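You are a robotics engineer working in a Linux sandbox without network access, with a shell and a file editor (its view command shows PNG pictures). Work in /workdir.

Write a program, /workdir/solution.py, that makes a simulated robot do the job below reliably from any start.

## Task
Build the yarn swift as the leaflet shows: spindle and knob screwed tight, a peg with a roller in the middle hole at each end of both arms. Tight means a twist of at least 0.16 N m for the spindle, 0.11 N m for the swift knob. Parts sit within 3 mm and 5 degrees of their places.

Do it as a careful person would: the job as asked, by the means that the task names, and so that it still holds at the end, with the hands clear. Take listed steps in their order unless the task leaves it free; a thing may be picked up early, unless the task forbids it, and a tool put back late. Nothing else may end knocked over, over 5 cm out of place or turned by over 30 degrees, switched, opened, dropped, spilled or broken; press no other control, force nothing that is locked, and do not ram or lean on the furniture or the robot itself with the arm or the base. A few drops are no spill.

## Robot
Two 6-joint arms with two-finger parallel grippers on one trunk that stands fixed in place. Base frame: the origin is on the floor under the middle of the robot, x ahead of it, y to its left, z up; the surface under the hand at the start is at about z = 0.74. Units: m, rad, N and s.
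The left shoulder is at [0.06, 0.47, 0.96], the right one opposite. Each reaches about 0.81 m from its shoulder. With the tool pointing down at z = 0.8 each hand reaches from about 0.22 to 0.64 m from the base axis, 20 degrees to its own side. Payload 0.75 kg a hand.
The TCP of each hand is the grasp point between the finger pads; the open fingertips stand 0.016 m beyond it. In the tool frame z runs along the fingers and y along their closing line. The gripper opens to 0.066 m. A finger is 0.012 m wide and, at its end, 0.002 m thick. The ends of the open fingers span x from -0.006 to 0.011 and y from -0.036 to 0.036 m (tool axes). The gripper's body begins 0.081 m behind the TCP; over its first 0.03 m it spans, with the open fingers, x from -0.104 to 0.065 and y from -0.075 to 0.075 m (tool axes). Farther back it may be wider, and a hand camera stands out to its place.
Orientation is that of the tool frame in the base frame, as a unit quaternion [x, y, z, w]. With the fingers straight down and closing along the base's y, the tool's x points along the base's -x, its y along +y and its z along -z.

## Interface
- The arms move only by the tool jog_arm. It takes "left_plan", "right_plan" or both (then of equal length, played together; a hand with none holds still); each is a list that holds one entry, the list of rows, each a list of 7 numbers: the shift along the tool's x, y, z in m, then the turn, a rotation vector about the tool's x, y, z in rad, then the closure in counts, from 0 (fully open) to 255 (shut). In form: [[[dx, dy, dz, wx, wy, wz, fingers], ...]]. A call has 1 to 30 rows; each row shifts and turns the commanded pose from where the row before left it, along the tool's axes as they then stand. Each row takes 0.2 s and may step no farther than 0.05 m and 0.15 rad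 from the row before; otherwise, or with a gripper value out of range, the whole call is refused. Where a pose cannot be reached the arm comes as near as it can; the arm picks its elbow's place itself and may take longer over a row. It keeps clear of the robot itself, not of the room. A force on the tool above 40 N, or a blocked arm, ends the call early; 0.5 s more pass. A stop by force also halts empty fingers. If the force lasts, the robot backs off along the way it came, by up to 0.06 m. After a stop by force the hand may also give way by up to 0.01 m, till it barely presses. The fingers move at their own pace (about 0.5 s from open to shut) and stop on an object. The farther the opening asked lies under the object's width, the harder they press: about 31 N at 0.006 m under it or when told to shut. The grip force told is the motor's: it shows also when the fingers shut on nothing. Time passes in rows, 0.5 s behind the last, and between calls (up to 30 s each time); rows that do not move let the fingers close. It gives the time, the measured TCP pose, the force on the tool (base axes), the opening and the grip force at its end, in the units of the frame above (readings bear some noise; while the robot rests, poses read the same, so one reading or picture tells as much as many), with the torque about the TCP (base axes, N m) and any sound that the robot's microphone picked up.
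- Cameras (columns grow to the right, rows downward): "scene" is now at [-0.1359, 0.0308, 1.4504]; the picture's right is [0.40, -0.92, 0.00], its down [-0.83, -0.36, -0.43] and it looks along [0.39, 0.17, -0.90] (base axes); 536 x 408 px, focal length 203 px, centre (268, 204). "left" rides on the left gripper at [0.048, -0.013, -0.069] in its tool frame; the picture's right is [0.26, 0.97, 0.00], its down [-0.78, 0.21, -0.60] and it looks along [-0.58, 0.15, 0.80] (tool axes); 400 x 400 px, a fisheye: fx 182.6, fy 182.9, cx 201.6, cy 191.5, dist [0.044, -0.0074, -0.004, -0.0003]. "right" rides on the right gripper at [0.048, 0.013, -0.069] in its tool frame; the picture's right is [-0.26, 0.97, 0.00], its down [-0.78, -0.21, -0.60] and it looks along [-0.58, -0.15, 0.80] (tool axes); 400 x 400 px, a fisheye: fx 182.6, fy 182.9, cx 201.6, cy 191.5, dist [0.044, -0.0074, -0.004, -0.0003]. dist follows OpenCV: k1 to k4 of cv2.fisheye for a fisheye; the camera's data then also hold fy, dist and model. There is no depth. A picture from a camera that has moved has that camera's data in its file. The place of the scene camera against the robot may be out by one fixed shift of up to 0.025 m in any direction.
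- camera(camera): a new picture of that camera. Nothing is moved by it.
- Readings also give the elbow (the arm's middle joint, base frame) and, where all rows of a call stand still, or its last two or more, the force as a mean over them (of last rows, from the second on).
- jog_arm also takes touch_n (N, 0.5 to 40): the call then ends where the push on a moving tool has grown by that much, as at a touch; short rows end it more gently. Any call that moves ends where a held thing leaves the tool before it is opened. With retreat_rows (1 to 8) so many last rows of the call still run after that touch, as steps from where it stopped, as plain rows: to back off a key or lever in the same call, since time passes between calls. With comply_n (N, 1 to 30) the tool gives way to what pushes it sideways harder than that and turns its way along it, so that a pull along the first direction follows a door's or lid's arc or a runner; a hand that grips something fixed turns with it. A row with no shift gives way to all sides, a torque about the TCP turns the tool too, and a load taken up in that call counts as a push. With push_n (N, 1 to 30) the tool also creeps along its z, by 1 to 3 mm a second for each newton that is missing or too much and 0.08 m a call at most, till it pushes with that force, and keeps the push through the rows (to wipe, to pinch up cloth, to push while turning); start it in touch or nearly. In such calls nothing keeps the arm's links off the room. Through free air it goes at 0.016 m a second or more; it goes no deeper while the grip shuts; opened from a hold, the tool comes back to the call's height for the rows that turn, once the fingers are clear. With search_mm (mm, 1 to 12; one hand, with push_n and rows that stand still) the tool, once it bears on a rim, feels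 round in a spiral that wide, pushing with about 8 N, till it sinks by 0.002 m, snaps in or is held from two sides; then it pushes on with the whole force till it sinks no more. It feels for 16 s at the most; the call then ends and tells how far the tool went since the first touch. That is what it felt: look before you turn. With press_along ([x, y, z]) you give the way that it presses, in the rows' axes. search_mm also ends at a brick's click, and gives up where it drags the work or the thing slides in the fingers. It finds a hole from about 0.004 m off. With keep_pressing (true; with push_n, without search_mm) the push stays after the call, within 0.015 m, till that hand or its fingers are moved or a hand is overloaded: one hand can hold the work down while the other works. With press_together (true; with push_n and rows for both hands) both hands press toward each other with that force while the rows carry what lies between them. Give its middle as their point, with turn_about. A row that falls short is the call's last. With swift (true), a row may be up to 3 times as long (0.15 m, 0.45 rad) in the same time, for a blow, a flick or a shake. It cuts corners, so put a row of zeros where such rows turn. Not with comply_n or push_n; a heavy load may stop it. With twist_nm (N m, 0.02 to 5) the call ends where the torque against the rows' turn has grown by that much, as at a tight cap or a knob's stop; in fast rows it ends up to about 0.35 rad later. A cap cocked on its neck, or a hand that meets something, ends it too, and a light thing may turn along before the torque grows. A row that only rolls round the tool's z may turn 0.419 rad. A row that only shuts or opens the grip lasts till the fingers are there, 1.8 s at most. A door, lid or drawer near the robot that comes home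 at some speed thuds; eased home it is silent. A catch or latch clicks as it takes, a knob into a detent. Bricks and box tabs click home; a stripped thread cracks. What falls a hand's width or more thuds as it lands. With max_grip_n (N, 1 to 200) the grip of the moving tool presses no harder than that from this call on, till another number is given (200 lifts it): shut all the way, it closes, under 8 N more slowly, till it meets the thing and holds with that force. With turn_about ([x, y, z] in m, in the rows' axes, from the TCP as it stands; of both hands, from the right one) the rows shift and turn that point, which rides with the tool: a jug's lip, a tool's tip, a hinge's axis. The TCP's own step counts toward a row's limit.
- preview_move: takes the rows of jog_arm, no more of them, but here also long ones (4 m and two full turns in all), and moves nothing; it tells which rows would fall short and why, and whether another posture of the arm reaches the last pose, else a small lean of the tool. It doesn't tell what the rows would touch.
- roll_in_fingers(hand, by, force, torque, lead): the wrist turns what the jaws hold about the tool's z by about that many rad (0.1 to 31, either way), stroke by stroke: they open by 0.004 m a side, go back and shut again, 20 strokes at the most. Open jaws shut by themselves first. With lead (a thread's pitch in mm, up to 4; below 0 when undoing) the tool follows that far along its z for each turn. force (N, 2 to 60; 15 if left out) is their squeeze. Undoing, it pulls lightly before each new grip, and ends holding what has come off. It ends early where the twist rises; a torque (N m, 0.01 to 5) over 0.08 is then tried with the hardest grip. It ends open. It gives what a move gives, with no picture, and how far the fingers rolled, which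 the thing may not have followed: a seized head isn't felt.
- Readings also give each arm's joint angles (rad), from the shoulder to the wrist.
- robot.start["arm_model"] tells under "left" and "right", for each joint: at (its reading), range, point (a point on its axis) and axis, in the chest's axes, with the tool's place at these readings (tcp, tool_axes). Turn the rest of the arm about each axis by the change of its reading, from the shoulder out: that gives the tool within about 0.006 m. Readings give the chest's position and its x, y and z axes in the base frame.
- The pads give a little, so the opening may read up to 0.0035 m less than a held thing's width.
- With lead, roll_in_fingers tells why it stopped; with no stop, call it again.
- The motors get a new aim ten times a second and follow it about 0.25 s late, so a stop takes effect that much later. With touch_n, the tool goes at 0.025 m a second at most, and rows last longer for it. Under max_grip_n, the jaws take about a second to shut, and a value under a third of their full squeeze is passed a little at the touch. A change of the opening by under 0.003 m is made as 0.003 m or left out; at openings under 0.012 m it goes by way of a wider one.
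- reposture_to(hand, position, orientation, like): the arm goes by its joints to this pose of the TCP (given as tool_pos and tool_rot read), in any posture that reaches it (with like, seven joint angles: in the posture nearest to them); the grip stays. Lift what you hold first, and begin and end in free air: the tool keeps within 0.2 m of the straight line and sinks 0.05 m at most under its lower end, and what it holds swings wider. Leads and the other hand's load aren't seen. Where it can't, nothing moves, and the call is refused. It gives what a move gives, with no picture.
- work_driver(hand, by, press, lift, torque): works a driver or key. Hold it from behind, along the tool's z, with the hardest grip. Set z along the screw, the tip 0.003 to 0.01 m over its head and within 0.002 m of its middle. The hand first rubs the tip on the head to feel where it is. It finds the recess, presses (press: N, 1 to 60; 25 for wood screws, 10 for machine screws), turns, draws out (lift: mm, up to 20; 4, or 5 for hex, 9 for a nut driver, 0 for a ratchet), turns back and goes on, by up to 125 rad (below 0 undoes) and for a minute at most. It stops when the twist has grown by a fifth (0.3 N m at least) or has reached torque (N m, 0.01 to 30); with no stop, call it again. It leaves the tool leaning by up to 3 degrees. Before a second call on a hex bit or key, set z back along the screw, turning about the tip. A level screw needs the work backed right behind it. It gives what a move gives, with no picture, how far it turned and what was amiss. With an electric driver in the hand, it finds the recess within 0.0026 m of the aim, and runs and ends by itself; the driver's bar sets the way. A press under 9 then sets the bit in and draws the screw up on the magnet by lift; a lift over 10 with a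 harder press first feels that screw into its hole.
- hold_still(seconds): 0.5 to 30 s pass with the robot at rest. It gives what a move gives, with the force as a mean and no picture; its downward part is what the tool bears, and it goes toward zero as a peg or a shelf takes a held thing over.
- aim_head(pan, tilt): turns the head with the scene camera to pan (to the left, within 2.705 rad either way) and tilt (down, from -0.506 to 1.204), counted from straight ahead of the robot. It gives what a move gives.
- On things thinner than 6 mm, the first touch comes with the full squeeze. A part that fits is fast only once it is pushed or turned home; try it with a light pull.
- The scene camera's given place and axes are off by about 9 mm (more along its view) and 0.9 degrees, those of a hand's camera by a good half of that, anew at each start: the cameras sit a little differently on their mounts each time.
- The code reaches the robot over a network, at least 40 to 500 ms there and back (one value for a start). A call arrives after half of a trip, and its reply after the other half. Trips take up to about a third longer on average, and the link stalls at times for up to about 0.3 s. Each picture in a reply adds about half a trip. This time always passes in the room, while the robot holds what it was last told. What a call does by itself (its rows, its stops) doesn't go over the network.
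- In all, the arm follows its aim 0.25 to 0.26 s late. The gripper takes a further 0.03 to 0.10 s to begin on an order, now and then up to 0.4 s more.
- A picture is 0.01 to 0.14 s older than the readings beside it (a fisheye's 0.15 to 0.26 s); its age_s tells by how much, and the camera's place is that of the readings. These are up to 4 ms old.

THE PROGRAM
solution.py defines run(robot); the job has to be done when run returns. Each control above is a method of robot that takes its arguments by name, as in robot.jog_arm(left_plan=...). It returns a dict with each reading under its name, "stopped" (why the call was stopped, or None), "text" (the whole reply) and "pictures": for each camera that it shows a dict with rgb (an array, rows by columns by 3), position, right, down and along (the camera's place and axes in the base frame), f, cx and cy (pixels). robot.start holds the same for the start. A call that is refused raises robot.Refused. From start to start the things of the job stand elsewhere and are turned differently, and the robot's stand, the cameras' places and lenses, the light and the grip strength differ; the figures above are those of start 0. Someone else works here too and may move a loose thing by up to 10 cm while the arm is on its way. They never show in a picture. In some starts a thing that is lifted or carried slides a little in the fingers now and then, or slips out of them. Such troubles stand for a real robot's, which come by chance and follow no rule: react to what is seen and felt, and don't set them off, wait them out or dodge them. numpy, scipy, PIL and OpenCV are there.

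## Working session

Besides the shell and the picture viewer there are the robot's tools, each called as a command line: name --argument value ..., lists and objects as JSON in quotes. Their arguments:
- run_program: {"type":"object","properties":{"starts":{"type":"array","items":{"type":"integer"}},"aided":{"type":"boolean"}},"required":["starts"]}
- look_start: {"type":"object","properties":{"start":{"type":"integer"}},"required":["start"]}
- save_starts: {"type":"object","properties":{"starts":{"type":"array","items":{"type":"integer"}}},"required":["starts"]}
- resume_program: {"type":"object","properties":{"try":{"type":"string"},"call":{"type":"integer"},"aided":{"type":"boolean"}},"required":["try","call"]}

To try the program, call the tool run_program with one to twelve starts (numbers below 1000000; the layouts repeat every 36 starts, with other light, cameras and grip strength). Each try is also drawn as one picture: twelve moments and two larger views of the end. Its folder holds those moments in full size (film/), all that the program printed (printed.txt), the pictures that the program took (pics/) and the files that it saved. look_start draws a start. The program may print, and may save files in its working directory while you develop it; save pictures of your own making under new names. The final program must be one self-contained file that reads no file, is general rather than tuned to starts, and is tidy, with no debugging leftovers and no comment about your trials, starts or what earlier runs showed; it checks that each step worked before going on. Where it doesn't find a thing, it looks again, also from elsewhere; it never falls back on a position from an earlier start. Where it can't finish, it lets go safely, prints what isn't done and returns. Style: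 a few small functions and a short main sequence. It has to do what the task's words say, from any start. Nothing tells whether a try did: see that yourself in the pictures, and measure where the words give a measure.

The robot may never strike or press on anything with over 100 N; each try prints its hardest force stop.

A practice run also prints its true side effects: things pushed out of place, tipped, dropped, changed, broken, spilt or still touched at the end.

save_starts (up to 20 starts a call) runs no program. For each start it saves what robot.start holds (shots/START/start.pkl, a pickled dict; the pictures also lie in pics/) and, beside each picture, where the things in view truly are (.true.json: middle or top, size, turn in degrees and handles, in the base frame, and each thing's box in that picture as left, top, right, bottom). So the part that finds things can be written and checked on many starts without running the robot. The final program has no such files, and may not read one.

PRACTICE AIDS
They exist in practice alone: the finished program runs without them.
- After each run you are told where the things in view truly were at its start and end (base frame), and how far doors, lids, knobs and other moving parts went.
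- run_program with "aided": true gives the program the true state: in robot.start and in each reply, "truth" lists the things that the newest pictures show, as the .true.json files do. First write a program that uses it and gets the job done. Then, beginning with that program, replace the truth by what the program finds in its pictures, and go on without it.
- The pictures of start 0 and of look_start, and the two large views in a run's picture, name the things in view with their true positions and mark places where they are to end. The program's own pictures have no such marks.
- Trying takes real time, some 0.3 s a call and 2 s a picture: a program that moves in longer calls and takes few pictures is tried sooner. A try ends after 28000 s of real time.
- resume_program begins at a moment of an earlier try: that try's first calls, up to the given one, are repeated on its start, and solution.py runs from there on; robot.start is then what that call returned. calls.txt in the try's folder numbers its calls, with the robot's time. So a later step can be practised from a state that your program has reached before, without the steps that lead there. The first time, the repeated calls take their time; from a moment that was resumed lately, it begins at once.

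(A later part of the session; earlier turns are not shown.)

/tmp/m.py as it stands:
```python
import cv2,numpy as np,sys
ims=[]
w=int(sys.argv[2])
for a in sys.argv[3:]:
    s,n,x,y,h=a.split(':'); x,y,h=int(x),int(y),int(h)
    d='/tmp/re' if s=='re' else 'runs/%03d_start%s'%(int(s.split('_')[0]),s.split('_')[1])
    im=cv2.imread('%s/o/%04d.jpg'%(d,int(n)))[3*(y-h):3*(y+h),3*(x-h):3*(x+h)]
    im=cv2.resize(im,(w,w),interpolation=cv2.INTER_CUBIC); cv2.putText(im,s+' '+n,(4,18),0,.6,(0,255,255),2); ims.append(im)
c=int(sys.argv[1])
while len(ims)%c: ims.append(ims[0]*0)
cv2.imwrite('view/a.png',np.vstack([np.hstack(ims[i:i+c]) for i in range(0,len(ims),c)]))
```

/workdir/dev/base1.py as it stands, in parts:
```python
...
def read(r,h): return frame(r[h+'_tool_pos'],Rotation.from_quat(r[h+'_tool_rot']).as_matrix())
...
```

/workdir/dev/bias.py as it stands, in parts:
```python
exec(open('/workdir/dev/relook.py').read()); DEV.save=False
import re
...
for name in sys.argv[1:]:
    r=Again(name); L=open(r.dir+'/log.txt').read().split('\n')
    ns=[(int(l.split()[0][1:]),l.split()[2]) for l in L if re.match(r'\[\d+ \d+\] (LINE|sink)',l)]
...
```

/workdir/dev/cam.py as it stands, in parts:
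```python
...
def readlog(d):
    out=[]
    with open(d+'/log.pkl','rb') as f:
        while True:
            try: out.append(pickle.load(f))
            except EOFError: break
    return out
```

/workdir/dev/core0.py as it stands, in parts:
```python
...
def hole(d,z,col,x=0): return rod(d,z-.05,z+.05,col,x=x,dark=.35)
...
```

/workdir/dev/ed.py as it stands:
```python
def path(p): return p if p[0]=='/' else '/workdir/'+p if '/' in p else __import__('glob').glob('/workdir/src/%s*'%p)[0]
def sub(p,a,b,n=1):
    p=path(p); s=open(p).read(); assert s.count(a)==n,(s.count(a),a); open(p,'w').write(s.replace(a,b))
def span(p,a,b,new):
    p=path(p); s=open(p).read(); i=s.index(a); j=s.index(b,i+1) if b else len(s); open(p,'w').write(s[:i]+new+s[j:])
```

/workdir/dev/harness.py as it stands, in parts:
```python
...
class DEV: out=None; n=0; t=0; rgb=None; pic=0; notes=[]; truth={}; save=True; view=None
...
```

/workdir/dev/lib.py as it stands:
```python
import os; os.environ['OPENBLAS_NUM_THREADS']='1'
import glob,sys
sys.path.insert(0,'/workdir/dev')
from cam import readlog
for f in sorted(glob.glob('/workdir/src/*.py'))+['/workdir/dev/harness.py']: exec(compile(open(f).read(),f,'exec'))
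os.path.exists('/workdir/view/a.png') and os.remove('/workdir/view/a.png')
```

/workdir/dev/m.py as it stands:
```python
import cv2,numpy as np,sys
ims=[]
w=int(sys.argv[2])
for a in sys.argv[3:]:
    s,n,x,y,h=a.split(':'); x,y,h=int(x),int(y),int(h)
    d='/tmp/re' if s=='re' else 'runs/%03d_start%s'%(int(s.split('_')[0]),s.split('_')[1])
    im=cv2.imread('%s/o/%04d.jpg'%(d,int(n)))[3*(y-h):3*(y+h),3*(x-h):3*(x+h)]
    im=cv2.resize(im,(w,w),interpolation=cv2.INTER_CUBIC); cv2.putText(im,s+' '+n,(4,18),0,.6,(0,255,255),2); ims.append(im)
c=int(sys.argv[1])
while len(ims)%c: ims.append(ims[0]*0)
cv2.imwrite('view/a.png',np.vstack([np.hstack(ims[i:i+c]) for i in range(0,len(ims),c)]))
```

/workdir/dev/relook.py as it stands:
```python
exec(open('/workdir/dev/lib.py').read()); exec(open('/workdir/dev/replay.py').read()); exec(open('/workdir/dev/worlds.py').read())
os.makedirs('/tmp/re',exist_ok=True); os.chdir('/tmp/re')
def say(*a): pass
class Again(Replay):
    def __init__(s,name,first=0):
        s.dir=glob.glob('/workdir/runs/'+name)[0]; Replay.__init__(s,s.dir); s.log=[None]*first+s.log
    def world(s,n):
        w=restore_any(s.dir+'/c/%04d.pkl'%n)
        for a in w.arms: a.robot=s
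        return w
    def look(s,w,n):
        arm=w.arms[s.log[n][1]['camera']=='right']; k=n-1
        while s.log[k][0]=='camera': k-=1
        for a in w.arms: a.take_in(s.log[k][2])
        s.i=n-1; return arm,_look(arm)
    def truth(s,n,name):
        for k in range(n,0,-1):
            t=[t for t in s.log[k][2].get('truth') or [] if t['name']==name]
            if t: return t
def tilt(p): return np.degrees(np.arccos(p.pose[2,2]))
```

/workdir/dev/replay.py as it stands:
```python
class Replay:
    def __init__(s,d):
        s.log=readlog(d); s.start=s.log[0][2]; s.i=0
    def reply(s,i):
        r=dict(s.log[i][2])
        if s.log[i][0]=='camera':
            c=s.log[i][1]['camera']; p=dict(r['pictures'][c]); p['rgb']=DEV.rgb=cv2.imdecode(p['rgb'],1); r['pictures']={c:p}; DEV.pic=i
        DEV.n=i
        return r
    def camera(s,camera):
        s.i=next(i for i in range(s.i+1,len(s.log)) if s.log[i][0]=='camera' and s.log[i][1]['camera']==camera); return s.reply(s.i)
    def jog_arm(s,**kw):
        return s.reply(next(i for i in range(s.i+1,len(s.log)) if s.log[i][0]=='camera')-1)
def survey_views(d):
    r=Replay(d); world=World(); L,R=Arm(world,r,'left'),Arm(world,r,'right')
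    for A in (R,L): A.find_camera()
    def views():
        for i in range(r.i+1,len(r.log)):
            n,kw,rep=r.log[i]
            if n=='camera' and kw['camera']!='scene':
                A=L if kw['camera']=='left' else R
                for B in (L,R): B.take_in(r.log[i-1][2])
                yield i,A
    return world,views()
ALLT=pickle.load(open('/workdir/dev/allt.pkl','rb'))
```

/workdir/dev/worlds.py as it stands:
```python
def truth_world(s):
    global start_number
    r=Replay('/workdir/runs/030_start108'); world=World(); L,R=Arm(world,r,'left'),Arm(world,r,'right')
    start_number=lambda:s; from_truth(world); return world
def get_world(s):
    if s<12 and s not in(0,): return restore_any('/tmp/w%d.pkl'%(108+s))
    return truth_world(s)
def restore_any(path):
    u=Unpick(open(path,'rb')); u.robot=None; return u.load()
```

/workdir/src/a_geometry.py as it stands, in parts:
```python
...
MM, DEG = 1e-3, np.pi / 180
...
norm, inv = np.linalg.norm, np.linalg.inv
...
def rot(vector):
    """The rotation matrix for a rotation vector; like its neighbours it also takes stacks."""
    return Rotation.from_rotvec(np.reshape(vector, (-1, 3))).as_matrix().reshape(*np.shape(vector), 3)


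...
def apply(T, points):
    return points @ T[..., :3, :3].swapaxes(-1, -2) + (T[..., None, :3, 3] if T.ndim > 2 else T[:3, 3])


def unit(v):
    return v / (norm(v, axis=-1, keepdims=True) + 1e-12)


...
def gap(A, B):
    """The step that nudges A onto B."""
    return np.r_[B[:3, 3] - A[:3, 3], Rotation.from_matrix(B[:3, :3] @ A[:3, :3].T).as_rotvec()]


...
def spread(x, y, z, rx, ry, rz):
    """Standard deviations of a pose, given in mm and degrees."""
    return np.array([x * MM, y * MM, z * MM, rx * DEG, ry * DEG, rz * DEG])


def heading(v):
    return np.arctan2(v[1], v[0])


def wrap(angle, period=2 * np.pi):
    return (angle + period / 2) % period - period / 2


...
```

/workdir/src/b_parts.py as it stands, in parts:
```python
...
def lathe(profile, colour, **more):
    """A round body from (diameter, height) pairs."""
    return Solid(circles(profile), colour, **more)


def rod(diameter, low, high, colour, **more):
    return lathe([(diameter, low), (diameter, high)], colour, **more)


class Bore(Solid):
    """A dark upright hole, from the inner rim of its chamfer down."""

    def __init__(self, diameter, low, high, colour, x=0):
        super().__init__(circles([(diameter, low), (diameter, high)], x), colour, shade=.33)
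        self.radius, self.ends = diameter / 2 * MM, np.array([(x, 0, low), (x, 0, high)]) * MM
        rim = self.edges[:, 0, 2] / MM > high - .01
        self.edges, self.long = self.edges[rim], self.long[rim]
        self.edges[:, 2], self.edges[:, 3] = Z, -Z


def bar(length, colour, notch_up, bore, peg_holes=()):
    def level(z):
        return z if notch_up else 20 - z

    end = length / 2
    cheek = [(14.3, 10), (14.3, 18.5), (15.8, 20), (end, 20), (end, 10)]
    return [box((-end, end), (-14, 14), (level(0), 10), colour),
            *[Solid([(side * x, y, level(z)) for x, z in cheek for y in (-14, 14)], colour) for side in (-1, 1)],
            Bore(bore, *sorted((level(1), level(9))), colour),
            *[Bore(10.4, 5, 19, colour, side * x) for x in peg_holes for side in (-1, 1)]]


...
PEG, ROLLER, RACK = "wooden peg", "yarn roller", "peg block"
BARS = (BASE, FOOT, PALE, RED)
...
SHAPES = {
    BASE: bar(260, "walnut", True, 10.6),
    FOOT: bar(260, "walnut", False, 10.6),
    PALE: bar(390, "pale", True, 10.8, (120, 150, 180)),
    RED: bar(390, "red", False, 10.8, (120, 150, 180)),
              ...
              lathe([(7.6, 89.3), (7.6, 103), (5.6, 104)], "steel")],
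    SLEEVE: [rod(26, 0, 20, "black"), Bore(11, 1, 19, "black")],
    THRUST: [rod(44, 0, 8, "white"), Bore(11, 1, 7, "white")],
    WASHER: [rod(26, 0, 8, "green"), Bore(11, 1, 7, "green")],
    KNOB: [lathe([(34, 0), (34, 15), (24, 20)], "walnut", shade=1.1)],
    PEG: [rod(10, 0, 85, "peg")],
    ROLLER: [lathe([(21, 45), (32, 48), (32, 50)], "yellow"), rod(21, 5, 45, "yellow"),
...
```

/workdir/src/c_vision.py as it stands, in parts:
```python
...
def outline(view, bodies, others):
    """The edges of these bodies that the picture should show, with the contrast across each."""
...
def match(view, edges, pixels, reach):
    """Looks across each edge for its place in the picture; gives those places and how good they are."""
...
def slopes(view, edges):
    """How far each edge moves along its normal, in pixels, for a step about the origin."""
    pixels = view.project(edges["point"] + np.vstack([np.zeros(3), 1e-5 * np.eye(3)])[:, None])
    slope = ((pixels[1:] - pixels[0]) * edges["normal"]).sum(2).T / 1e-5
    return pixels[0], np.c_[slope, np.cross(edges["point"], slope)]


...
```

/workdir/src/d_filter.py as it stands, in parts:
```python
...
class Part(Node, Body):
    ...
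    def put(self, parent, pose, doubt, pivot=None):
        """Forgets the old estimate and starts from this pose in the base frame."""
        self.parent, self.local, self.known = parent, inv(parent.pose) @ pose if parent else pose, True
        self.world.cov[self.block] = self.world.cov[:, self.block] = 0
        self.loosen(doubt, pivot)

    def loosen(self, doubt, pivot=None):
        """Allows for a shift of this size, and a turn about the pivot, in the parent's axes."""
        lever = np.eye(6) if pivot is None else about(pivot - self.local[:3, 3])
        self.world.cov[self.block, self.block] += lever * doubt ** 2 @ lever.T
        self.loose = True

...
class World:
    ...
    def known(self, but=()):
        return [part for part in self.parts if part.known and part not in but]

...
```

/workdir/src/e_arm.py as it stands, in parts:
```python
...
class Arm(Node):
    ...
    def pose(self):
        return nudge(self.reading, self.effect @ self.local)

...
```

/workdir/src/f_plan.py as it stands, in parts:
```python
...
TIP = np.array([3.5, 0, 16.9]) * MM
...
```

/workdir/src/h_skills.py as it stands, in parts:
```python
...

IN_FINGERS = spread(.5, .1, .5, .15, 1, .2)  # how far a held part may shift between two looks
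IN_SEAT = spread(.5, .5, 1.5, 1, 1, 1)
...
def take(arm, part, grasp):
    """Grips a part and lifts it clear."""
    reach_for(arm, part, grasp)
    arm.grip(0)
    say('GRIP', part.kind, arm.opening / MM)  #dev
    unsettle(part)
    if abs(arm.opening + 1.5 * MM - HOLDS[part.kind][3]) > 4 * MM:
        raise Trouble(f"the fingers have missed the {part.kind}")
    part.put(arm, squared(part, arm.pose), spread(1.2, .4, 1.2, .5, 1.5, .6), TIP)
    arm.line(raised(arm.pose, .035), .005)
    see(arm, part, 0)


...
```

View /workdir/view/a.png

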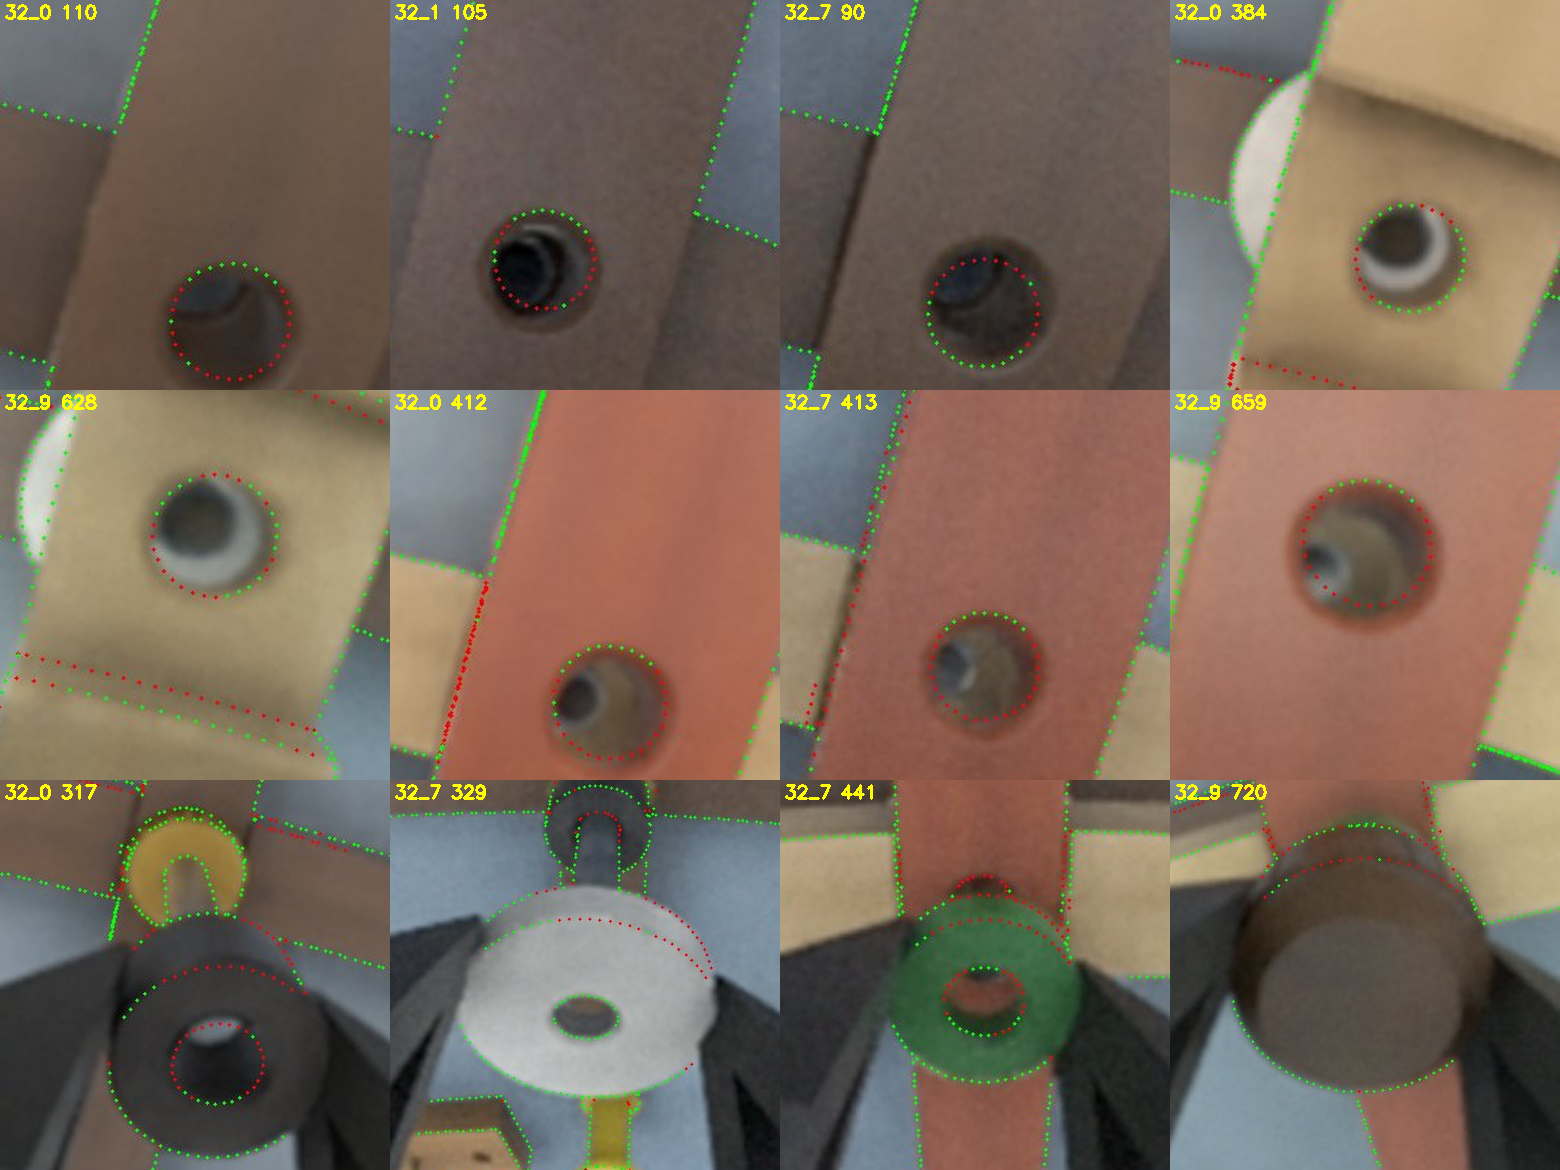

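```bash
cd /workdir && cat > dev/bias2.py <<'E'
# replays every look from the grip to the first sink; prints errors against truth and residuals per solid
exec(open('/workdir/dev/relook.py').read()); DEV.save=bool(os.environ.get('SAVE'))
import re,collections
exec(os.environ.get('X',''))
kinds=os.environ.get('K',''); R=collections.defaultdict(list); E=collections.defaultdict(list)
for name in sys.argv[1:]:
    r=Again(name); L=[(int(l.split()[0][1:]),l.split()[2]) for l in open(r.dir+'/log.txt') if re.match(r'\[\d+ \d+\] (LINE|sink|GRIP|TROUBLE)',l)]
    for i,(g,a) in enumerate(L):
        if a!='GRIP': continue
        j=i+1
        while j<len(L) and L[j][1]=='LINE': j+=1
        if j>=len(L) or j==i+1 or L[j][1]!='sink': continue
        n=L[j-1][0]; w=r.world(g+1); arm=w.arms[r.log[n][1]['camera']=='right']; p=arm.load
        if kinds and not any(k in p.kind for k in kinds.split(',')): continue
        w1=r.world(n-1); p1=w1.arms[w.arms.index(arm)].load
        if not p.seat.parent or norm(gap(p1.seat.pose,p1.pose)[:2])>.01: continue
        p.put(arm,p.pose,GRIPPED,TIP); l0=p.local
        looks=[k for k in range(g+1,n+1) if r.log[k][0]=='camera']
        for m,k in enumerate(looks):
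            p.loosen([0,3,1][min(m,2)]*IN_FINGERS,TIP); _,seen=r.look(w,k)
        par=p.seat.parent
        now=lambda q:[t for t in r.log[n][2]['truth'] if t['name']==q.kind and norm(t['centre']-q.centre)<.03]
        v=arm.view; e=outline(v,[p],w.known(but=[p])); pl,good=match(v,e,e['pixel'],3); _,sl=slopes(v,e)
        radial=unit(e['local']*[1,1,0]) if p.kind not in BARS else np.where((norm(e['local'][:,:2],axis=1)<.009)[:,None],unit(e['local']*[1,1,0]),np.sign(e['local']*[0,1,0]))
        s=(sl[:,:3]*(radial@p.pose[:3,:3].T)).sum(1); res=((pl-e['pixel'])*e['normal']).sum(1)*np.sign(s)/norm(sl[:,:3],axis=1)/MM
        for loc,x,gd,cr in zip(e['local']/MM,res,good,e['crease']):
            d=2*norm(loc[:2]); 
            if gd>.3: R[(p.kind,round(d,0) if d<50 else 99,round(loc[2]) if min(abs(loc[2]-c) for so in p.solids for c in set(so.corners[:,2]/MM))<.01 else -1,'crease' if cr else '')].append(x)
        if not now(p) or not now(par): continue
        tp,tq=now(p)[0],now(par)[0]
        d=p.centre-par.centre; td=np.subtract(tp['centre'],tq['centre'])
        if p.kind==PEG: td=rot(Z*wrap(heading(par.pose[:3,0])-tq['yaw']*DEG,np.pi))@td
        e=d-td; ex=unit(arm.pose[:3,0]*[1,1,0]); ey=unit(arm.pose[:3,1]*[1,1,0]); err=np.array([e@ex,e@ey,e[2]])/MM
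        E[p.kind].append(np.r_[err,tilt(p)-tp['tilt'],p.found])
        if os.environ.get('V'): print(name[4:],n,p.kind,arm.name[0],'err',err,'tilt %.1f true %d'%(tilt(p),tp['tilt']),'drift',np.r_[(apply(p.local@inv(l0),TIP)-TIP)/MM,gap(l0,p.local)[3:]/DEG],'%.2f'%p.found)
np.set_printoptions(precision=2)
for k,v in E.items(): print('%-14s'%k,len(v),'mean',np.mean(v,0),'sd',np.std(v,0))
if os.environ.get('R'):
  for k in sorted(R): 
    if len(R[k])>15: print(*k,len(R[k]),np.percentile(R[k],[25,50,75]))
E
python3 - <<'E'
import sys; sys.path.insert(0,'/workdir/dev')
from ed import *
sub('h_','IN_FINGERS = spread(.5, .1, .5, .15, 1, .2)  # how far a held part may shift between two looks','''GRIPPED = spread(.8, .3, .6, .2, .5, .3)  # how far a part may shift as the fingers shut on it
IN_FINGERS = spread(.3, .03, .3, .03, .2, .05)  # and then between two looks''')
sub('h_','spread(1.2, .4, 1.2, .5, 1.5, .6)','GRIPPED')
sub('b_','''def bar(length, colour, notch_up, bore, peg_holes=()):''','''def bar(length, colour, notch_up, peg_holes=()):''')
sub('b_','Bore(bore, *sorted((level(1), level(9))), colour),','Bore(10.8, 1, 9, colour) if notch_up else Bore(12.6, 11, 20, colour),')
sub('b_','True, 10.6)','True)');sub('b_','False, 10.6)','False)');sub('b_',' 10.8, (120',' (120',2)
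sub('b_','"""A dark upright hole, from the inner rim of its chamfer down."""','"""A dark upright hole."""')
E
R=1 python3 dev/bias2.py 032_start0 032_start1 032_start7 032_start9 2>&1 | cut -c1-150
```

```text
cross foot     5 mean [ 0.51  0.57 -0.95 -0.61  0.95] sd [0.42 0.83 0.72 0.77 0.04]
spindle        4 mean [ 0.15  0.24  2.26 -0.22  0.67] sd [1.05 0.28 1.05 0.43 0.13]
riser sleeve   4 mean [-0.83  0.27 -0.68 -0.9   0.68] sd [0.41 0.27 0.33 0.94 0.16]
thrust washer  4 mean [-0.36  0.62  0.72 -0.53  0.87] sd [0.65 0.39 0.47 0.26 0.09]
pale arm       4 mean [ 0.29 -0.27  0.57 -0.01  0.75] sd [0.54 0.11 0.19 0.52 0.04]
red arm        4 mean [ 0.33  0.11  0.39 -0.39  0.86] sd [0.43 0.13 0.92 0.41 0.07]
top washer     4 mean [-0.33  0.87 -0.67 -0.71  0.49] sd [0.69 0.27 0.46 0.24 0.09]
wooden peg     4 mean [-1.6  -0.39 -0.11 -0.    0.85] sd [0.48 0.63 1.17 0.19 0.17]
yarn roller    2 mean [1.09 1.49 2.01 0.27 0.71] sd [0.56 1.   0.81 0.23 0.07]
swift knob     2 mean [ 0.26 -0.05 -0.83  0.45  0.85] sd [0.14 0.78 0.39 0.28 0.07]
cross foot 13.0 20  160 [-0.02  0.08  0.16]
cross foot 42.0 20  16 [-0.01  0.05  0.1 ]
cross foot 44.0 20  16 [-0.07 -0.02  0.03]
cross foot 47.0 20  16 [-0.05 -0.02  0.05]
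cross foot 49.0 20  16 [-0.08 -0.01  0.01]
cross foot 99 -1  19 [-0.2  -0.03  0.16]
cross foot 99 0  106 [-0.29 -0.15  0.  ]
cross foot 99 10  107 [-0.16 -0.02  0.06]
cross foot 99 10 crease 109 [-0.14 -0.02  0.09]
cross foot 99 20  532 [-0.14 -0.05  0.01]
cross foot 99 20 crease 93 [-0.04  0.05  0.13]
pale arm 11.0 9  99 [-0.24 -0.05  0.05]
pale arm 28.0 10  24 [-0.09 -0.06 -0.  ]
pale arm 29.0 18 crease 25 [-0.08  0.    0.06]
pale arm 40.0 -1  38 [-0.22 -0.16 -0.05]
pale arm 99 0  110 [-0.34 -0.21 -0.02]
pale arm 99 10  108 [-0.12 -0.    0.1 ]
pale arm 99 10 crease 105 [-0.14 -0.01  0.1 ]
pale arm 99 19  147 [-0.32 -0.16 -0.01]
pale arm 99 20  344 [-0.09 -0.03  0.05]
pale arm 99 20 crease 95 [-0.02  0.14  0.26]
red arm 13.0 20  113 [-0.01  0.1   0.18]
red arm 28.0 20  24 [0.03 0.08 0.17]
red arm 99 -1  16 [-0.2  -0.09 -0.03]
red arm 99 0  159 [-0.26 -0.05  0.07]
red arm 99 10  165 [-0.18  0.01  0.16]
red arm 99 10 crease 158 [-0.18  0.02  0.15]
red arm 99 19  177 [-0.34 -0.13  0.09]
red arm 99 20  438 [-0.23 -0.12  0.  ]
red arm 99 20 crease 147 [-0.07  0.07  0.22]
riser sleeve 11.0 19  101 [-0.02  0.21  0.92]
riser sleeve 26.0 -1  20 [-0.12 -0.08  0.04]
riser sleeve 26.0 0  86 [-0.04  0.02  0.06]
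riser sleeve 26.0 20  92 [-0.07 -0.01  0.03]
riser sleeve 26.0 20 crease 48 [-0.19 -0.05  0.08]
spindle 8.0 -1  108 [-0.13  0.14  0.33]
spindle 10.0 -1  269 [-0.18 -0.02  0.05]
spindle 10.0 34  45 [-0.18 -0.06  0.15]
spindle 10.0 89  28 [-0.42  0.04  1.14]
spindle 28.0 18  79 [-0.25 -0.03  0.19]
spindle 28.0 34  54 [-0.92 -0.18 -0.04]
spindle 28.0 34 crease 72 [-0.1   0.02  0.7 ]
swift knob 24.0 20 crease 70 [0.01 0.1  0.27]
swift knob 34.0 0  71 [-0.15  0.02  0.22]
swift knob 34.0 15  168 [-0.12 -0.01  0.05]
swift knob 34.0 15 crease 37 [-0.64 -0.33  0.03]
thrust washer 11.0 7  115 [-0.22 -0.08  0.1 ]
thrust washer 44.0 0  84 [-0.11 -0.02  0.1 ]
thrust washer 44.0 8  172 [-0.13 -0.03  0.05]
thrust washer 44.0 8 crease 74 [-0.01  0.2   0.7 ]
top washer 11.0 7  62 [0.11 0.4  1.17]
top washer 26.0 0  39 [-0.2   0.    0.51]
top washer 26.0 8  95 [-0.08 -0.01  0.03]
top washer 26.0 8 crease 28 [-0.2   0.11  0.53]
wooden peg 10.0 -1  183 [-0.23 -0.08  0.04]
wooden peg 10.0 0  28 [-0.04  0.05  1.46]
yarn roller 11.0 49  92 [-0.09 -0.02  0.08]
yarn roller 32.0 0  84 [-0.21 -0.12 -0.05]
yarn roller 32.0 2  50 [-0.05  0.15  0.33]
yarn roller 32.0 2 crease 85 [0.07 0.18 0.33]
yarn roller 32.0 48  44 [-0.27 -0.12  0.09]
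yarn roller 32.0 50  75 [-0.08 -0.    0.08]
yarn roller 32.0 50 crease 37 [0.   0.18 0.4 ]
```

```bash
cd /workdir && sed -i 's/(LINE|sink|GRIP|TROUBLE)/(LINE|sink|GRIP)/' dev/bias2.py && X='SHAPES[SLEEVE][1]=Bore(12.8,1,20,"black");SHAPES[WASHER][1]=Bore(12.8,1,8,"green")' K=sleeve,top R=1 python3 dev/bias2.py 032_start0 032_start1 032_start7 032_start9; SAVE=1 V=1 K=peg python3 dev/bias2.py 032_start0 032_start1 032_start7 032_start9 | sed 's/  */ /g'; python3 dev/m.py 3 520 re:730:200:150:75 re:796:200:150:75 re:695:200:150:75 re:762:200:150:75 re:998:200:150:75 re:1159:200:150:75
```

```text
riser sleeve   4 mean [-0.85  0.28 -0.68 -0.8   0.79] sd [0.46 0.27 0.39 1.12 0.18]
top washer     4 mean [-0.36  0.86 -0.74 -0.59  0.55] sd [0.7  0.28 0.41 0.28 0.07]
riser sleeve 13.0 20  112 [-0.23 -0.02  0.07]
riser sleeve 26.0 -1  19 [-0.2  -0.12 -0.01]
riser sleeve 26.0 0  85 [-0.04  0.02  0.07]
riser sleeve 26.0 20  91 [-0.06  0.    0.05]
riser sleeve 26.0 20 crease 48 [-0.09 -0.01  0.15]
top washer 13.0 8  64 [-0.4  -0.07  0.06]
top washer 26.0 0  38 [-0.18  0.02  0.54]
top washer 26.0 8  95 [-0.08 -0.03  0.02]
top washer 26.0 8 crease 28 [-0.22  0.16  0.55]
start0 730 wooden peg r err [-1.8 0.6 -0.5] tilt 0.8 true 1 drift [-1.7 -0.3 1.3 0. -0.4 -0. ] 0.95
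start0 796 wooden peg r err [-1.7 -0.8 -1.7] tilt 1.1 true 1 drift [-1. -0.2 0.4 -0.1 -0.3 0.1] 0.96
start0 877 wooden peg r err [-0.8 -1. 1.5] tilt 0.9 true 1 drift [-0.4 -0.1 0.4 0. -0.1 -0. ] 0.92
start0 963 wooden peg r err [-0. 0.1 -0.4] tilt 1.1 true 2 drift [-0.8 -0.1 -0.6 -0. -0.2 0. ] 0.72
start1 1159 wooden peg r err [-2.1 -0.4 0.4] tilt 1.2 true 1 drift [-2. -0.1 -0.1 0. 0.5 -0. ] 0.56
start1 1463 wooden peg r err [-0.1 0.5 1.6] tilt 1.7 true 2 drift [-1. -0. -0.3 -0.1 -0.8 0.1] 0.71
start7 695 wooden peg r err [-0.1 0.7 -1.3] tilt 0.9 true 1 drift [-1.4 -0.1 1.4 -0. -0.9 0. ] 0.59
start7 762 wooden peg r err [-1.2 -2.1 0.9] tilt 0.8 true 2 drift [-0.8 0. -0.1 -0.1 0.5 0. ] 0.63
start7 836 wooden peg r err [-0.6 -1. 1. ] tilt 1.3 true 2 drift [ 0.1 -0.1 0.9 -0. 0.7 0. ] 0.78
start7 895 wooden peg r err [-0.5 -0.9 0.6] tilt 1.2 true 1 drift [-0.5 0.1 0.8 -0. -1.5 0. ] 0.56
start9 998 wooden peg r err [-1.7 -0.7 -0.7] tilt 2.2 true 3 drift [-0.5 -0.3 1. 0. 0.5 -0. ] 0.94
start9 1062 wooden peg r err [-0.6 1.3 0.1] tilt 1.7 true 2 drift [ 0.5 0.1 -0.3 0. 0.1 -0. ] 0.96
start9 1171 wooden peg r err [-1. 0.2 0.1] tilt 2.3 true 2 drift [-0.5 -0.2 0.5 -0. -0.1 0. ] 0.86
start9 1234 wooden peg l err [ 2.9 -13.8 -10. ] tilt 12.3 true 20 drift [ 2.7 0.2 -0.6 -0.4 1.4 0.2] 0.41
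wooden peg 14 mean [-0.67 -1.23 -0.62 -0.83 0.75] sd [1.19 3.6 2.77 1.95 0.18]
```

View /workdir/view/a.png

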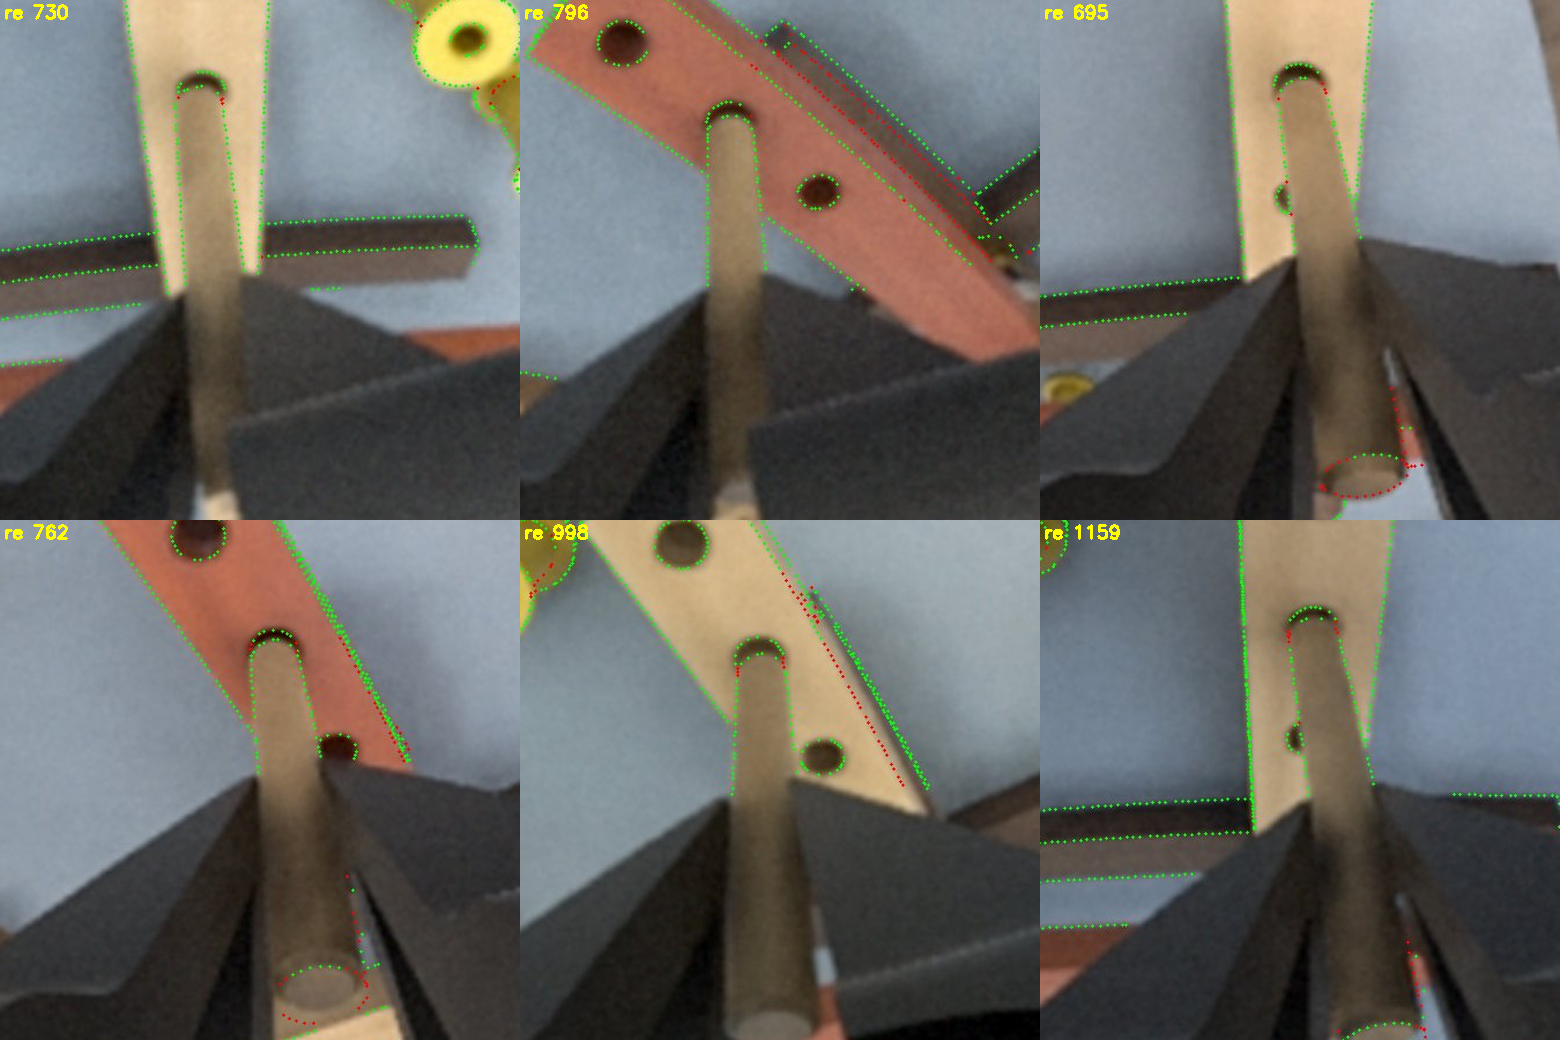

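```bash
cd /workdir && python3 - <<'E'
import sys; sys.path.insert(0,'/workdir/dev')
from ed import *
sub('b_','Bore(11, 1, 19, "black")','Bore(12.8, 1, 20, "black")')
sub('b_','Bore(11, 1, 7, "green")','Bore(12.8, 1, 8, "green")')
sub('b_','Bore(12.6, 11, 20','Bore(12.8, 11, 20')
E
for x in '(8,0),(10,1),(10,84),(8,85)' '(7.5,0),(9.9,1.5),(9.9,83.5),(7.5,85)'; do (X="SHAPES[PEG][0]=lathe([$x],'peg')" V=1 R=1 K=peg python3 dev/bias2.py 032_start0 032_start1 032_start7 032_start9 | sed 's/  */ /g' | grep -v 1234 > "/tmp/b$x.txt") & done; wait; cat /tmp/b\(*.txt | sed 's/wooden peg//' | cut -c1-120
```

```text
start0 730  r err [-1.2 0.8 -0.9] tilt 0.9 true 1 drift [-1. -0.2 1.4 -0. -0.2 0. ] 0.98
start0 796  r err [-1.2 -0.7 -2.2] tilt 1.2 true 1 drift [-0.4 -0.1 0.7 -0.1 -0.1 0.1] 0.94
start0 877  r err [-0.2 -0.8 1.1] tilt 1.0 true 1 drift [ 0.2 0.1 0.5 -0. 0.1 -0. ] 0.90
start0 963  r err [ 0.5 0.3 -0.9] tilt 1.2 true 2 drift [-0.1 0. -0.2 -0. -0.1 0. ] 0.75
start1 1159  r err [-1.4 -0.4 0. ] tilt 1.1 true 1 drift [-1.3 -0.1 -0. -0. 0.6 0. ] 0.63
start1 1463  r err [0.2 0.6 2.2] tilt 1.4 true 2 drift [-1. -0. -0.9 -0.1 0.2 0. ] 0.76
start7 695  r err [ 0.5 0.8 -0.2] tilt 1.4 true 1 drift [-1.4 -0. 0.2 -0.1 0.3 0.1] 0.58
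start7 762  r err [-0.2 -2. 1. ] tilt 1.1 true 2 drift [ 0.2 0.1 -0.4 -0. 0.1 0. ] 0.55
start7 836  r err [-0.1 -1. 0.6] tilt 1.3 true 2 drift [ 0.6 -0. 1.2 -0. 0.7 0. ] 0.80
start7 895  r err [-0.3 -0.9 1.5] tilt 0.9 true 1 drift [-0.5 0.1 -0.2 -0.1 -0.6 0. ] 0.53
start9 998  r err [-1.2 -0.5 -1.1] tilt 2.0 true 3 drift [ 0. -0.2 1.2 0. 0.6 0. ] 0.92
start9 1062  r err [-0.3 1.4 -0.2] tilt 1.8 true 2 drift [ 0.9 0.2 -0.1 0. 0.2 -0. ] 0.95
start9 1171  r err [-0.5 0.3 -0.2] tilt 2.3 true 2 drift [-0.1 -0.1 0.7 -0. 0.1 0. ] 0.91
 14 mean [-0.16 -1.13 -0.68 -0.8 0.76] sd [1.1 3.63 2.89 2. 0.19]
 10.0 -1 490 [-0.14 -0.02 0.13]
 10.0 2 111 [-0.08 -0.02 0.09]
 10.0 84 crease 36 [-0.07 0. 0.1 ]
start0 730  r err [-1.6 0.7 -0.9] tilt 0.9 true 1 drift [-1.4 -0.3 1.6 0. -0.3 -0. ] 0.98
start0 796  r err [-1.5 -0.7 -2.2] tilt 1.2 true 1 drift [-0.6 -0.1 0.8 -0.1 -0.1 0.1] 0.96
start0 877  r err [-0.6 -0.9 1.1] tilt 0.9 true 1 drift [-0.1 -0. 0.6 0. 0. -0. ] 0.92
start0 963  r err [ 0.2 0.2 -0.7] tilt 1.2 true 2 drift [-0.4 -0. -0.3 0. -0.1 0. ] 0.77
start1 1159  r err [-1.6 -0.4 1.2] tilt 1.2 true 1 drift [-2. -0.1 -1. 0. 1.3 -0. ] 0.56
start1 1463  r err [0.1 0.6 2.1] tilt 1.4 true 2 drift [-1.1 0. -0.7 -0.1 -0.1 0.1] 0.79
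start7 695  r err [ 0. 0.7 -0.8] tilt 1.2 true 1 drift [-1.6 -0. 0.9 -0.1 0. 0.1] 0.66
start7 762  r err [-1. -2. 1.5] tilt 0.2 true 2 drift [-0.8 0.1 -0.7 -0. 1.1 0. ] 0.62
start7 836  r err [-0.5 -1. 0.1] tilt 1.4 true 2 drift [ 0.4 -0.1 1.7 -0. 0.6 0. ] 0.79
start7 895  r err [-0.5 -0.8 1.2] tilt 1.0 true 1 drift [-0.6 0.1 0.2 -0. -0.9 0. ] 0.54
start9 998  r err [-1.5 -0.6 -1.1] tilt 2.1 true 3 drift [-0.2 -0.3 1.3 0.1 0.6 -0. ] 0.96
start9 1062  r err [-0.5 1.4 -0.2] tilt 1.7 true 2 drift [ 0.7 0.1 -0.1 0. 0.2 -0. ] 0.96
start9 1171  r err [-0.8 0.3 -0.3] tilt 2.3 true 2 drift [-0.3 -0.1 0.8 -0. 0.1 0. ] 0.91
 14 mean [-0.48 -1.18 -0.65 -0.87 0.77] sd [1.14 3.63 2.86 1.98 0.18]
 10.0 -1 485 [-0.17 -0.04 0.1 ]
 10.0 1 116 [-0.07 -0.01 0.08]
 10.0 84 crease 39 [-0.14 -0.01 0.05]
```

```bash
cd /workdir && python3 - <<'E'
import sys; sys.path.insert(0,'/workdir/dev')
from ed import *
sub('b_','[rod(10, 0, 85, "peg")]','[lathe([(7.5, 0), (9.9, 1.5), (9.9, 83.5), (7.5, 85)], "peg")]')
import re,glob
for d in sorted(glob.glob('runs/03[12]_start*')+glob.glob('runs/02[6-9]_start*')):
    out=[]
    try: L=open(d+'/log.txt').read().split('\n')
    except: continue
    for l in L:
        if re.match(r'\[\d+ \d+\] press',l):
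            v=re.findall(r'\[([^\[\]]*)\]',l); 
            try: p=v[1].split(); f=v[2].split(); out.append('%.0f/%.0f'%(float(f[2]),float(p[2])))
            except: pass
        if 'PRESSED' in l: print(d[5:],l.split()[0],' '.join(out),l[l.find("('woo"):][-12:]); out=[]
E
python3 - <<'E'
import sys; sys.path.insert(0,'/workdir/dev')
from cam import readlog
for s in (0,1,7,9):
    L=readlog('/workdir/runs/032_start%d'%s); print(s,sorted({round(r[k+'_finger_force']) for n,kw,r in L for k in('left','right') if k+'_finger_force' in r and .007<r[k+'_grip_width']<.0095}))
E
```

```text
032_start0 [762 2/-5 7/-11 12/-15 14/-16 17/-17 20/-18 21/-19 25/-20 27/-20 34/-23 38/-24 40/-25  0.851], 0)]
032_start0 [841 5/-2 6/-12 11/-15 14/-16 16/-17 18/-18 20/-19 22/-20 28/-21 29/-22 35/-24 -2/-17 0/-41 -2/-68  0.851], 2)]
032_start0 [928 0/-16 -0/-40 0/-67 9/-78 0/-28 0/-34 1/-44 2/-58 5/-72 13/-79 0.829], 90)]
032_start0 [995 5/2 7/-7 12/-10 13/-11 15/-13 20/-13 22/-14 21/-14 28/-15 29/-16 32/-18 33/-19  0.851], 3)]
032_start1 [1411 4/2 6/-4 7/-12 13/-15 17/-17 18/-18 22/-19 24/-20 29/-21 33/-22 36/-24 -0/-14 8/-20 11/-23 11/-28 7/-40 4/-60 6/-84 1/-8 2/-17 0/-28 0/-45 -0/-65 9/-79 -0/-40 -0/-50 1/-60 4/-70 10/-76  0.851], 3)]
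032_start7 [727 7/-0 8/-3 11/-6 12/-9 16/-10 18/-11 20/-12 22/-14 25/-17 27/-19 35/-22 38/-22 , 0.85], 3)]
032_start7 [794 6/-0 8/-5 11/-9 14/-13 16/-14 18/-15 21/-16 23/-17 26/-20 31/-22 36/-23 37/-24  0.849], 5)]
032_start7 [862 -1/-18 -1/-40 -0/-66 0.829], 90)]
032_start7 [928 6/-0 9/-5 11/-11 13/-13 15/-14 17/-15 20/-16 24/-17 27/-19 29/-21 33/-23 38/-24  0.851], 4)]
032_start9 [1026 1/-9 1/-30 -1/-57 1/-82 ]
032_start9 [1137 2/-6 7/-12 12/-15 14/-17 17/-18 18/-18 19/-18 23/-20 30/-22 33/-24 3/-9 9/-14 12/-16 15/-18 18/-19 22/-20 22/-20 23/-22 29/-23 35/-25 2/-7 8/-13 12/-16 14/-17 17/-18 19/-19 22/-19 25/-20 29/-21 36/-23 37/-24 39/-25  0.848], 1)]
0 [30, 31, 32]
1 [29, 30]
7 [32, 33, 34]
9 [33, 34]
```

```bash
cd /workdir && python3 - <<'E'
import re,glob
for d in sorted(glob.glob('runs/03[12]_start*')):
    out=[];kind=''
    for l in open(d+'/log.txt'):
        w=l.split()
        if len(w)<3: continue
        if w[2]=='GRIP': kind=' '.join(w[3:5])
        if w[2]=='sink': out.append(('*' if w[3]!='0' else '')+'%.0f'%float(w[4]))
        elif out and w[2] in('PLACED','TROUBLE'):
            if any('*' in o for o in out): print(d[5:],w[0],kind,' '.join(out),w[2])
            out=[]
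E
W=140 dev/l 32 1 44 58; W=140 dev/l 32 0 1025 1075 | grep -v "LINE UP" | head -40
```

```text
031_start0 [163 spindle 26.9 10 10 *10 *10 *10 TROUBLE
031_start0 [178 spindle 26.9 10 10 *9 *9 *9 TROUBLE
031_start0 [191 spindle 26.9 11 9 *9 *9 *9 TROUBLE
031_start7 [151 cross foot 16 10 6 6 *-0 PLACED
032_start0 [121 cross foot 13 9 8 *7 *6 *-1 PLACED
032_start0 [1048 yarn roller 64 61 59 *54 49 46 *44 *40 37 *34 31 *31 *31 *29 TROUBLE
032_start1 [116 cross foot 15 9 6 *6 *3 *-1 PLACED
032_start1 [727 red arm 37 28 21 18 *11 7 7 *7 *7 *7 TROUBLE
032_start1 [746 red arm 37 32 29 *23 16 16 *10 10 *9 *8 *8 TROUBLE
032_start7 [968 yarn roller 67 59 56 54 *55 *55 *55 TROUBLE
032_start7 [983 yarn roller 64 58 55 *55 *56 *55 TROUBLE
032_start9 [96 cross foot 18 13 6 5 *4 *4 *4 TROUBLE
032_start9 [113 cross foot 17 9 5 5 *5 *4 *4 TROUBLE
032_start9 [128 cross foot 17 10 6 6 *6 *5 *5 TROUBLE
032_start9 [172 cross foot 17 8 4 4 *4 *4 *3 TROUBLE
032_start9 [186 cross foot 14 8 6 *6 *5 *4 TROUBLE
032_start9 [206 cross foot 14 10 8 *6 *-0 PLACED
032_start9 [505 riser sleeve 65 56 47 42 39 *35 26 17 8 -0 PLACED
032_start9 [560 thrust washer 44 35 33 *25 16 6 0 PLACED
032_start9 [672 red arm 34 29 26 *18 10 7 4 -1 PLACED
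032_start9 [699 top washer 16 7 5 *-0 PLACED
[45 102] CHECKPOINT after survey
[45 102] STEP lay_cross real 94
[45 102] SITE 0.552 [400. 165.8 740. -0. -0. -117.5]
[45 102] route swift base 0.064 stop 0 left pitch 0.0
[54 118] TROUBLE the swift base is not where it was thought to be
[55 121] MISSING ['swift base']
[58 124] MISSING ['swift base']
[1035 1581] sink 0 64.282 [2.1 -0.5 64.3 0.1 -0.2 -0.1] [3.8 8.1 1.3]
[1036 1583] sink 0 61.037 [0.8 1.5 61. 0.5 -0.5 0.2] [3.4 4.5 3.1]
[1037 1584] sink 0 58.941 [-0.2 1.2 59. 0.6 -0.4 0.2] [0.3 -0.4 4.9]
[1038 1590] sink 1 53.825 [-0.4 -0.8 53.8 -0.6 0.1 0. ] [-2.8 -6.2 1.5]
[1039 1591] sink 0 48.595 [0. 1.4 48.6 0.3 -0.2 0.1] [1.3 1.4 5.8]
[1040 1592] sink 0 46.275 [1.6 2.1 46.3 1.1 -0.6 0.1] [2.3 5.7 9.6]
[1041 1598] sink 1 44.283 [-0.4 -0.1 44.3 -0.2 -0.2 -0. ] [-2.2 -3.9 3.3]
[1042 1603] sink 2 39.818 [0.8 -0.2 39.8 -0.7 0. 0.1] [-2.9 -5.5 1. ]
[1043 1604] sink 0 36.927 [2.4 2.1 36.9 0.8 -0.4 -0.1] [4.6 6.2 5.7]
[1044 1610] sink 1 33.792 [3.3 -1. 33.8 -0.3 -0.3 -0.2] [0.4 -1.6 3.6]
[1045 1611] sink 0 31.404 [3.9 1.9 31.4 1.1 -0.8 0. ] [4.5 6. 9.2]
[1046 1617] sink 1 30.808 [4.3 0.3 30.8 0. -0.4 -0.2] [0.5 -2.4 3.7]
[1047 1622] sink 2 30.589 [4.6 -0.1 30.6 0.1 -0.3 -0.2] [-1.5 -3.4 3.9]
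[1048 1628] sink 3 29.176 [5.5 -0.4 29.2 -0.2 -0.3 -0.4] [-1.9 -3.3 2.5]
[1048 1628] TROUBLE the yarn roller does not go in
[1054 1633] TROUBLE the yarn roller is not where it was thought to be
[1059 1639] TROUBLE the yarn roller is not where it was thought to be
[1064 1645] TROUBLE the yarn roller is not where it was thought to be
[1070 1650] TROUBLE the yarn roller is not where it was thought to be
```

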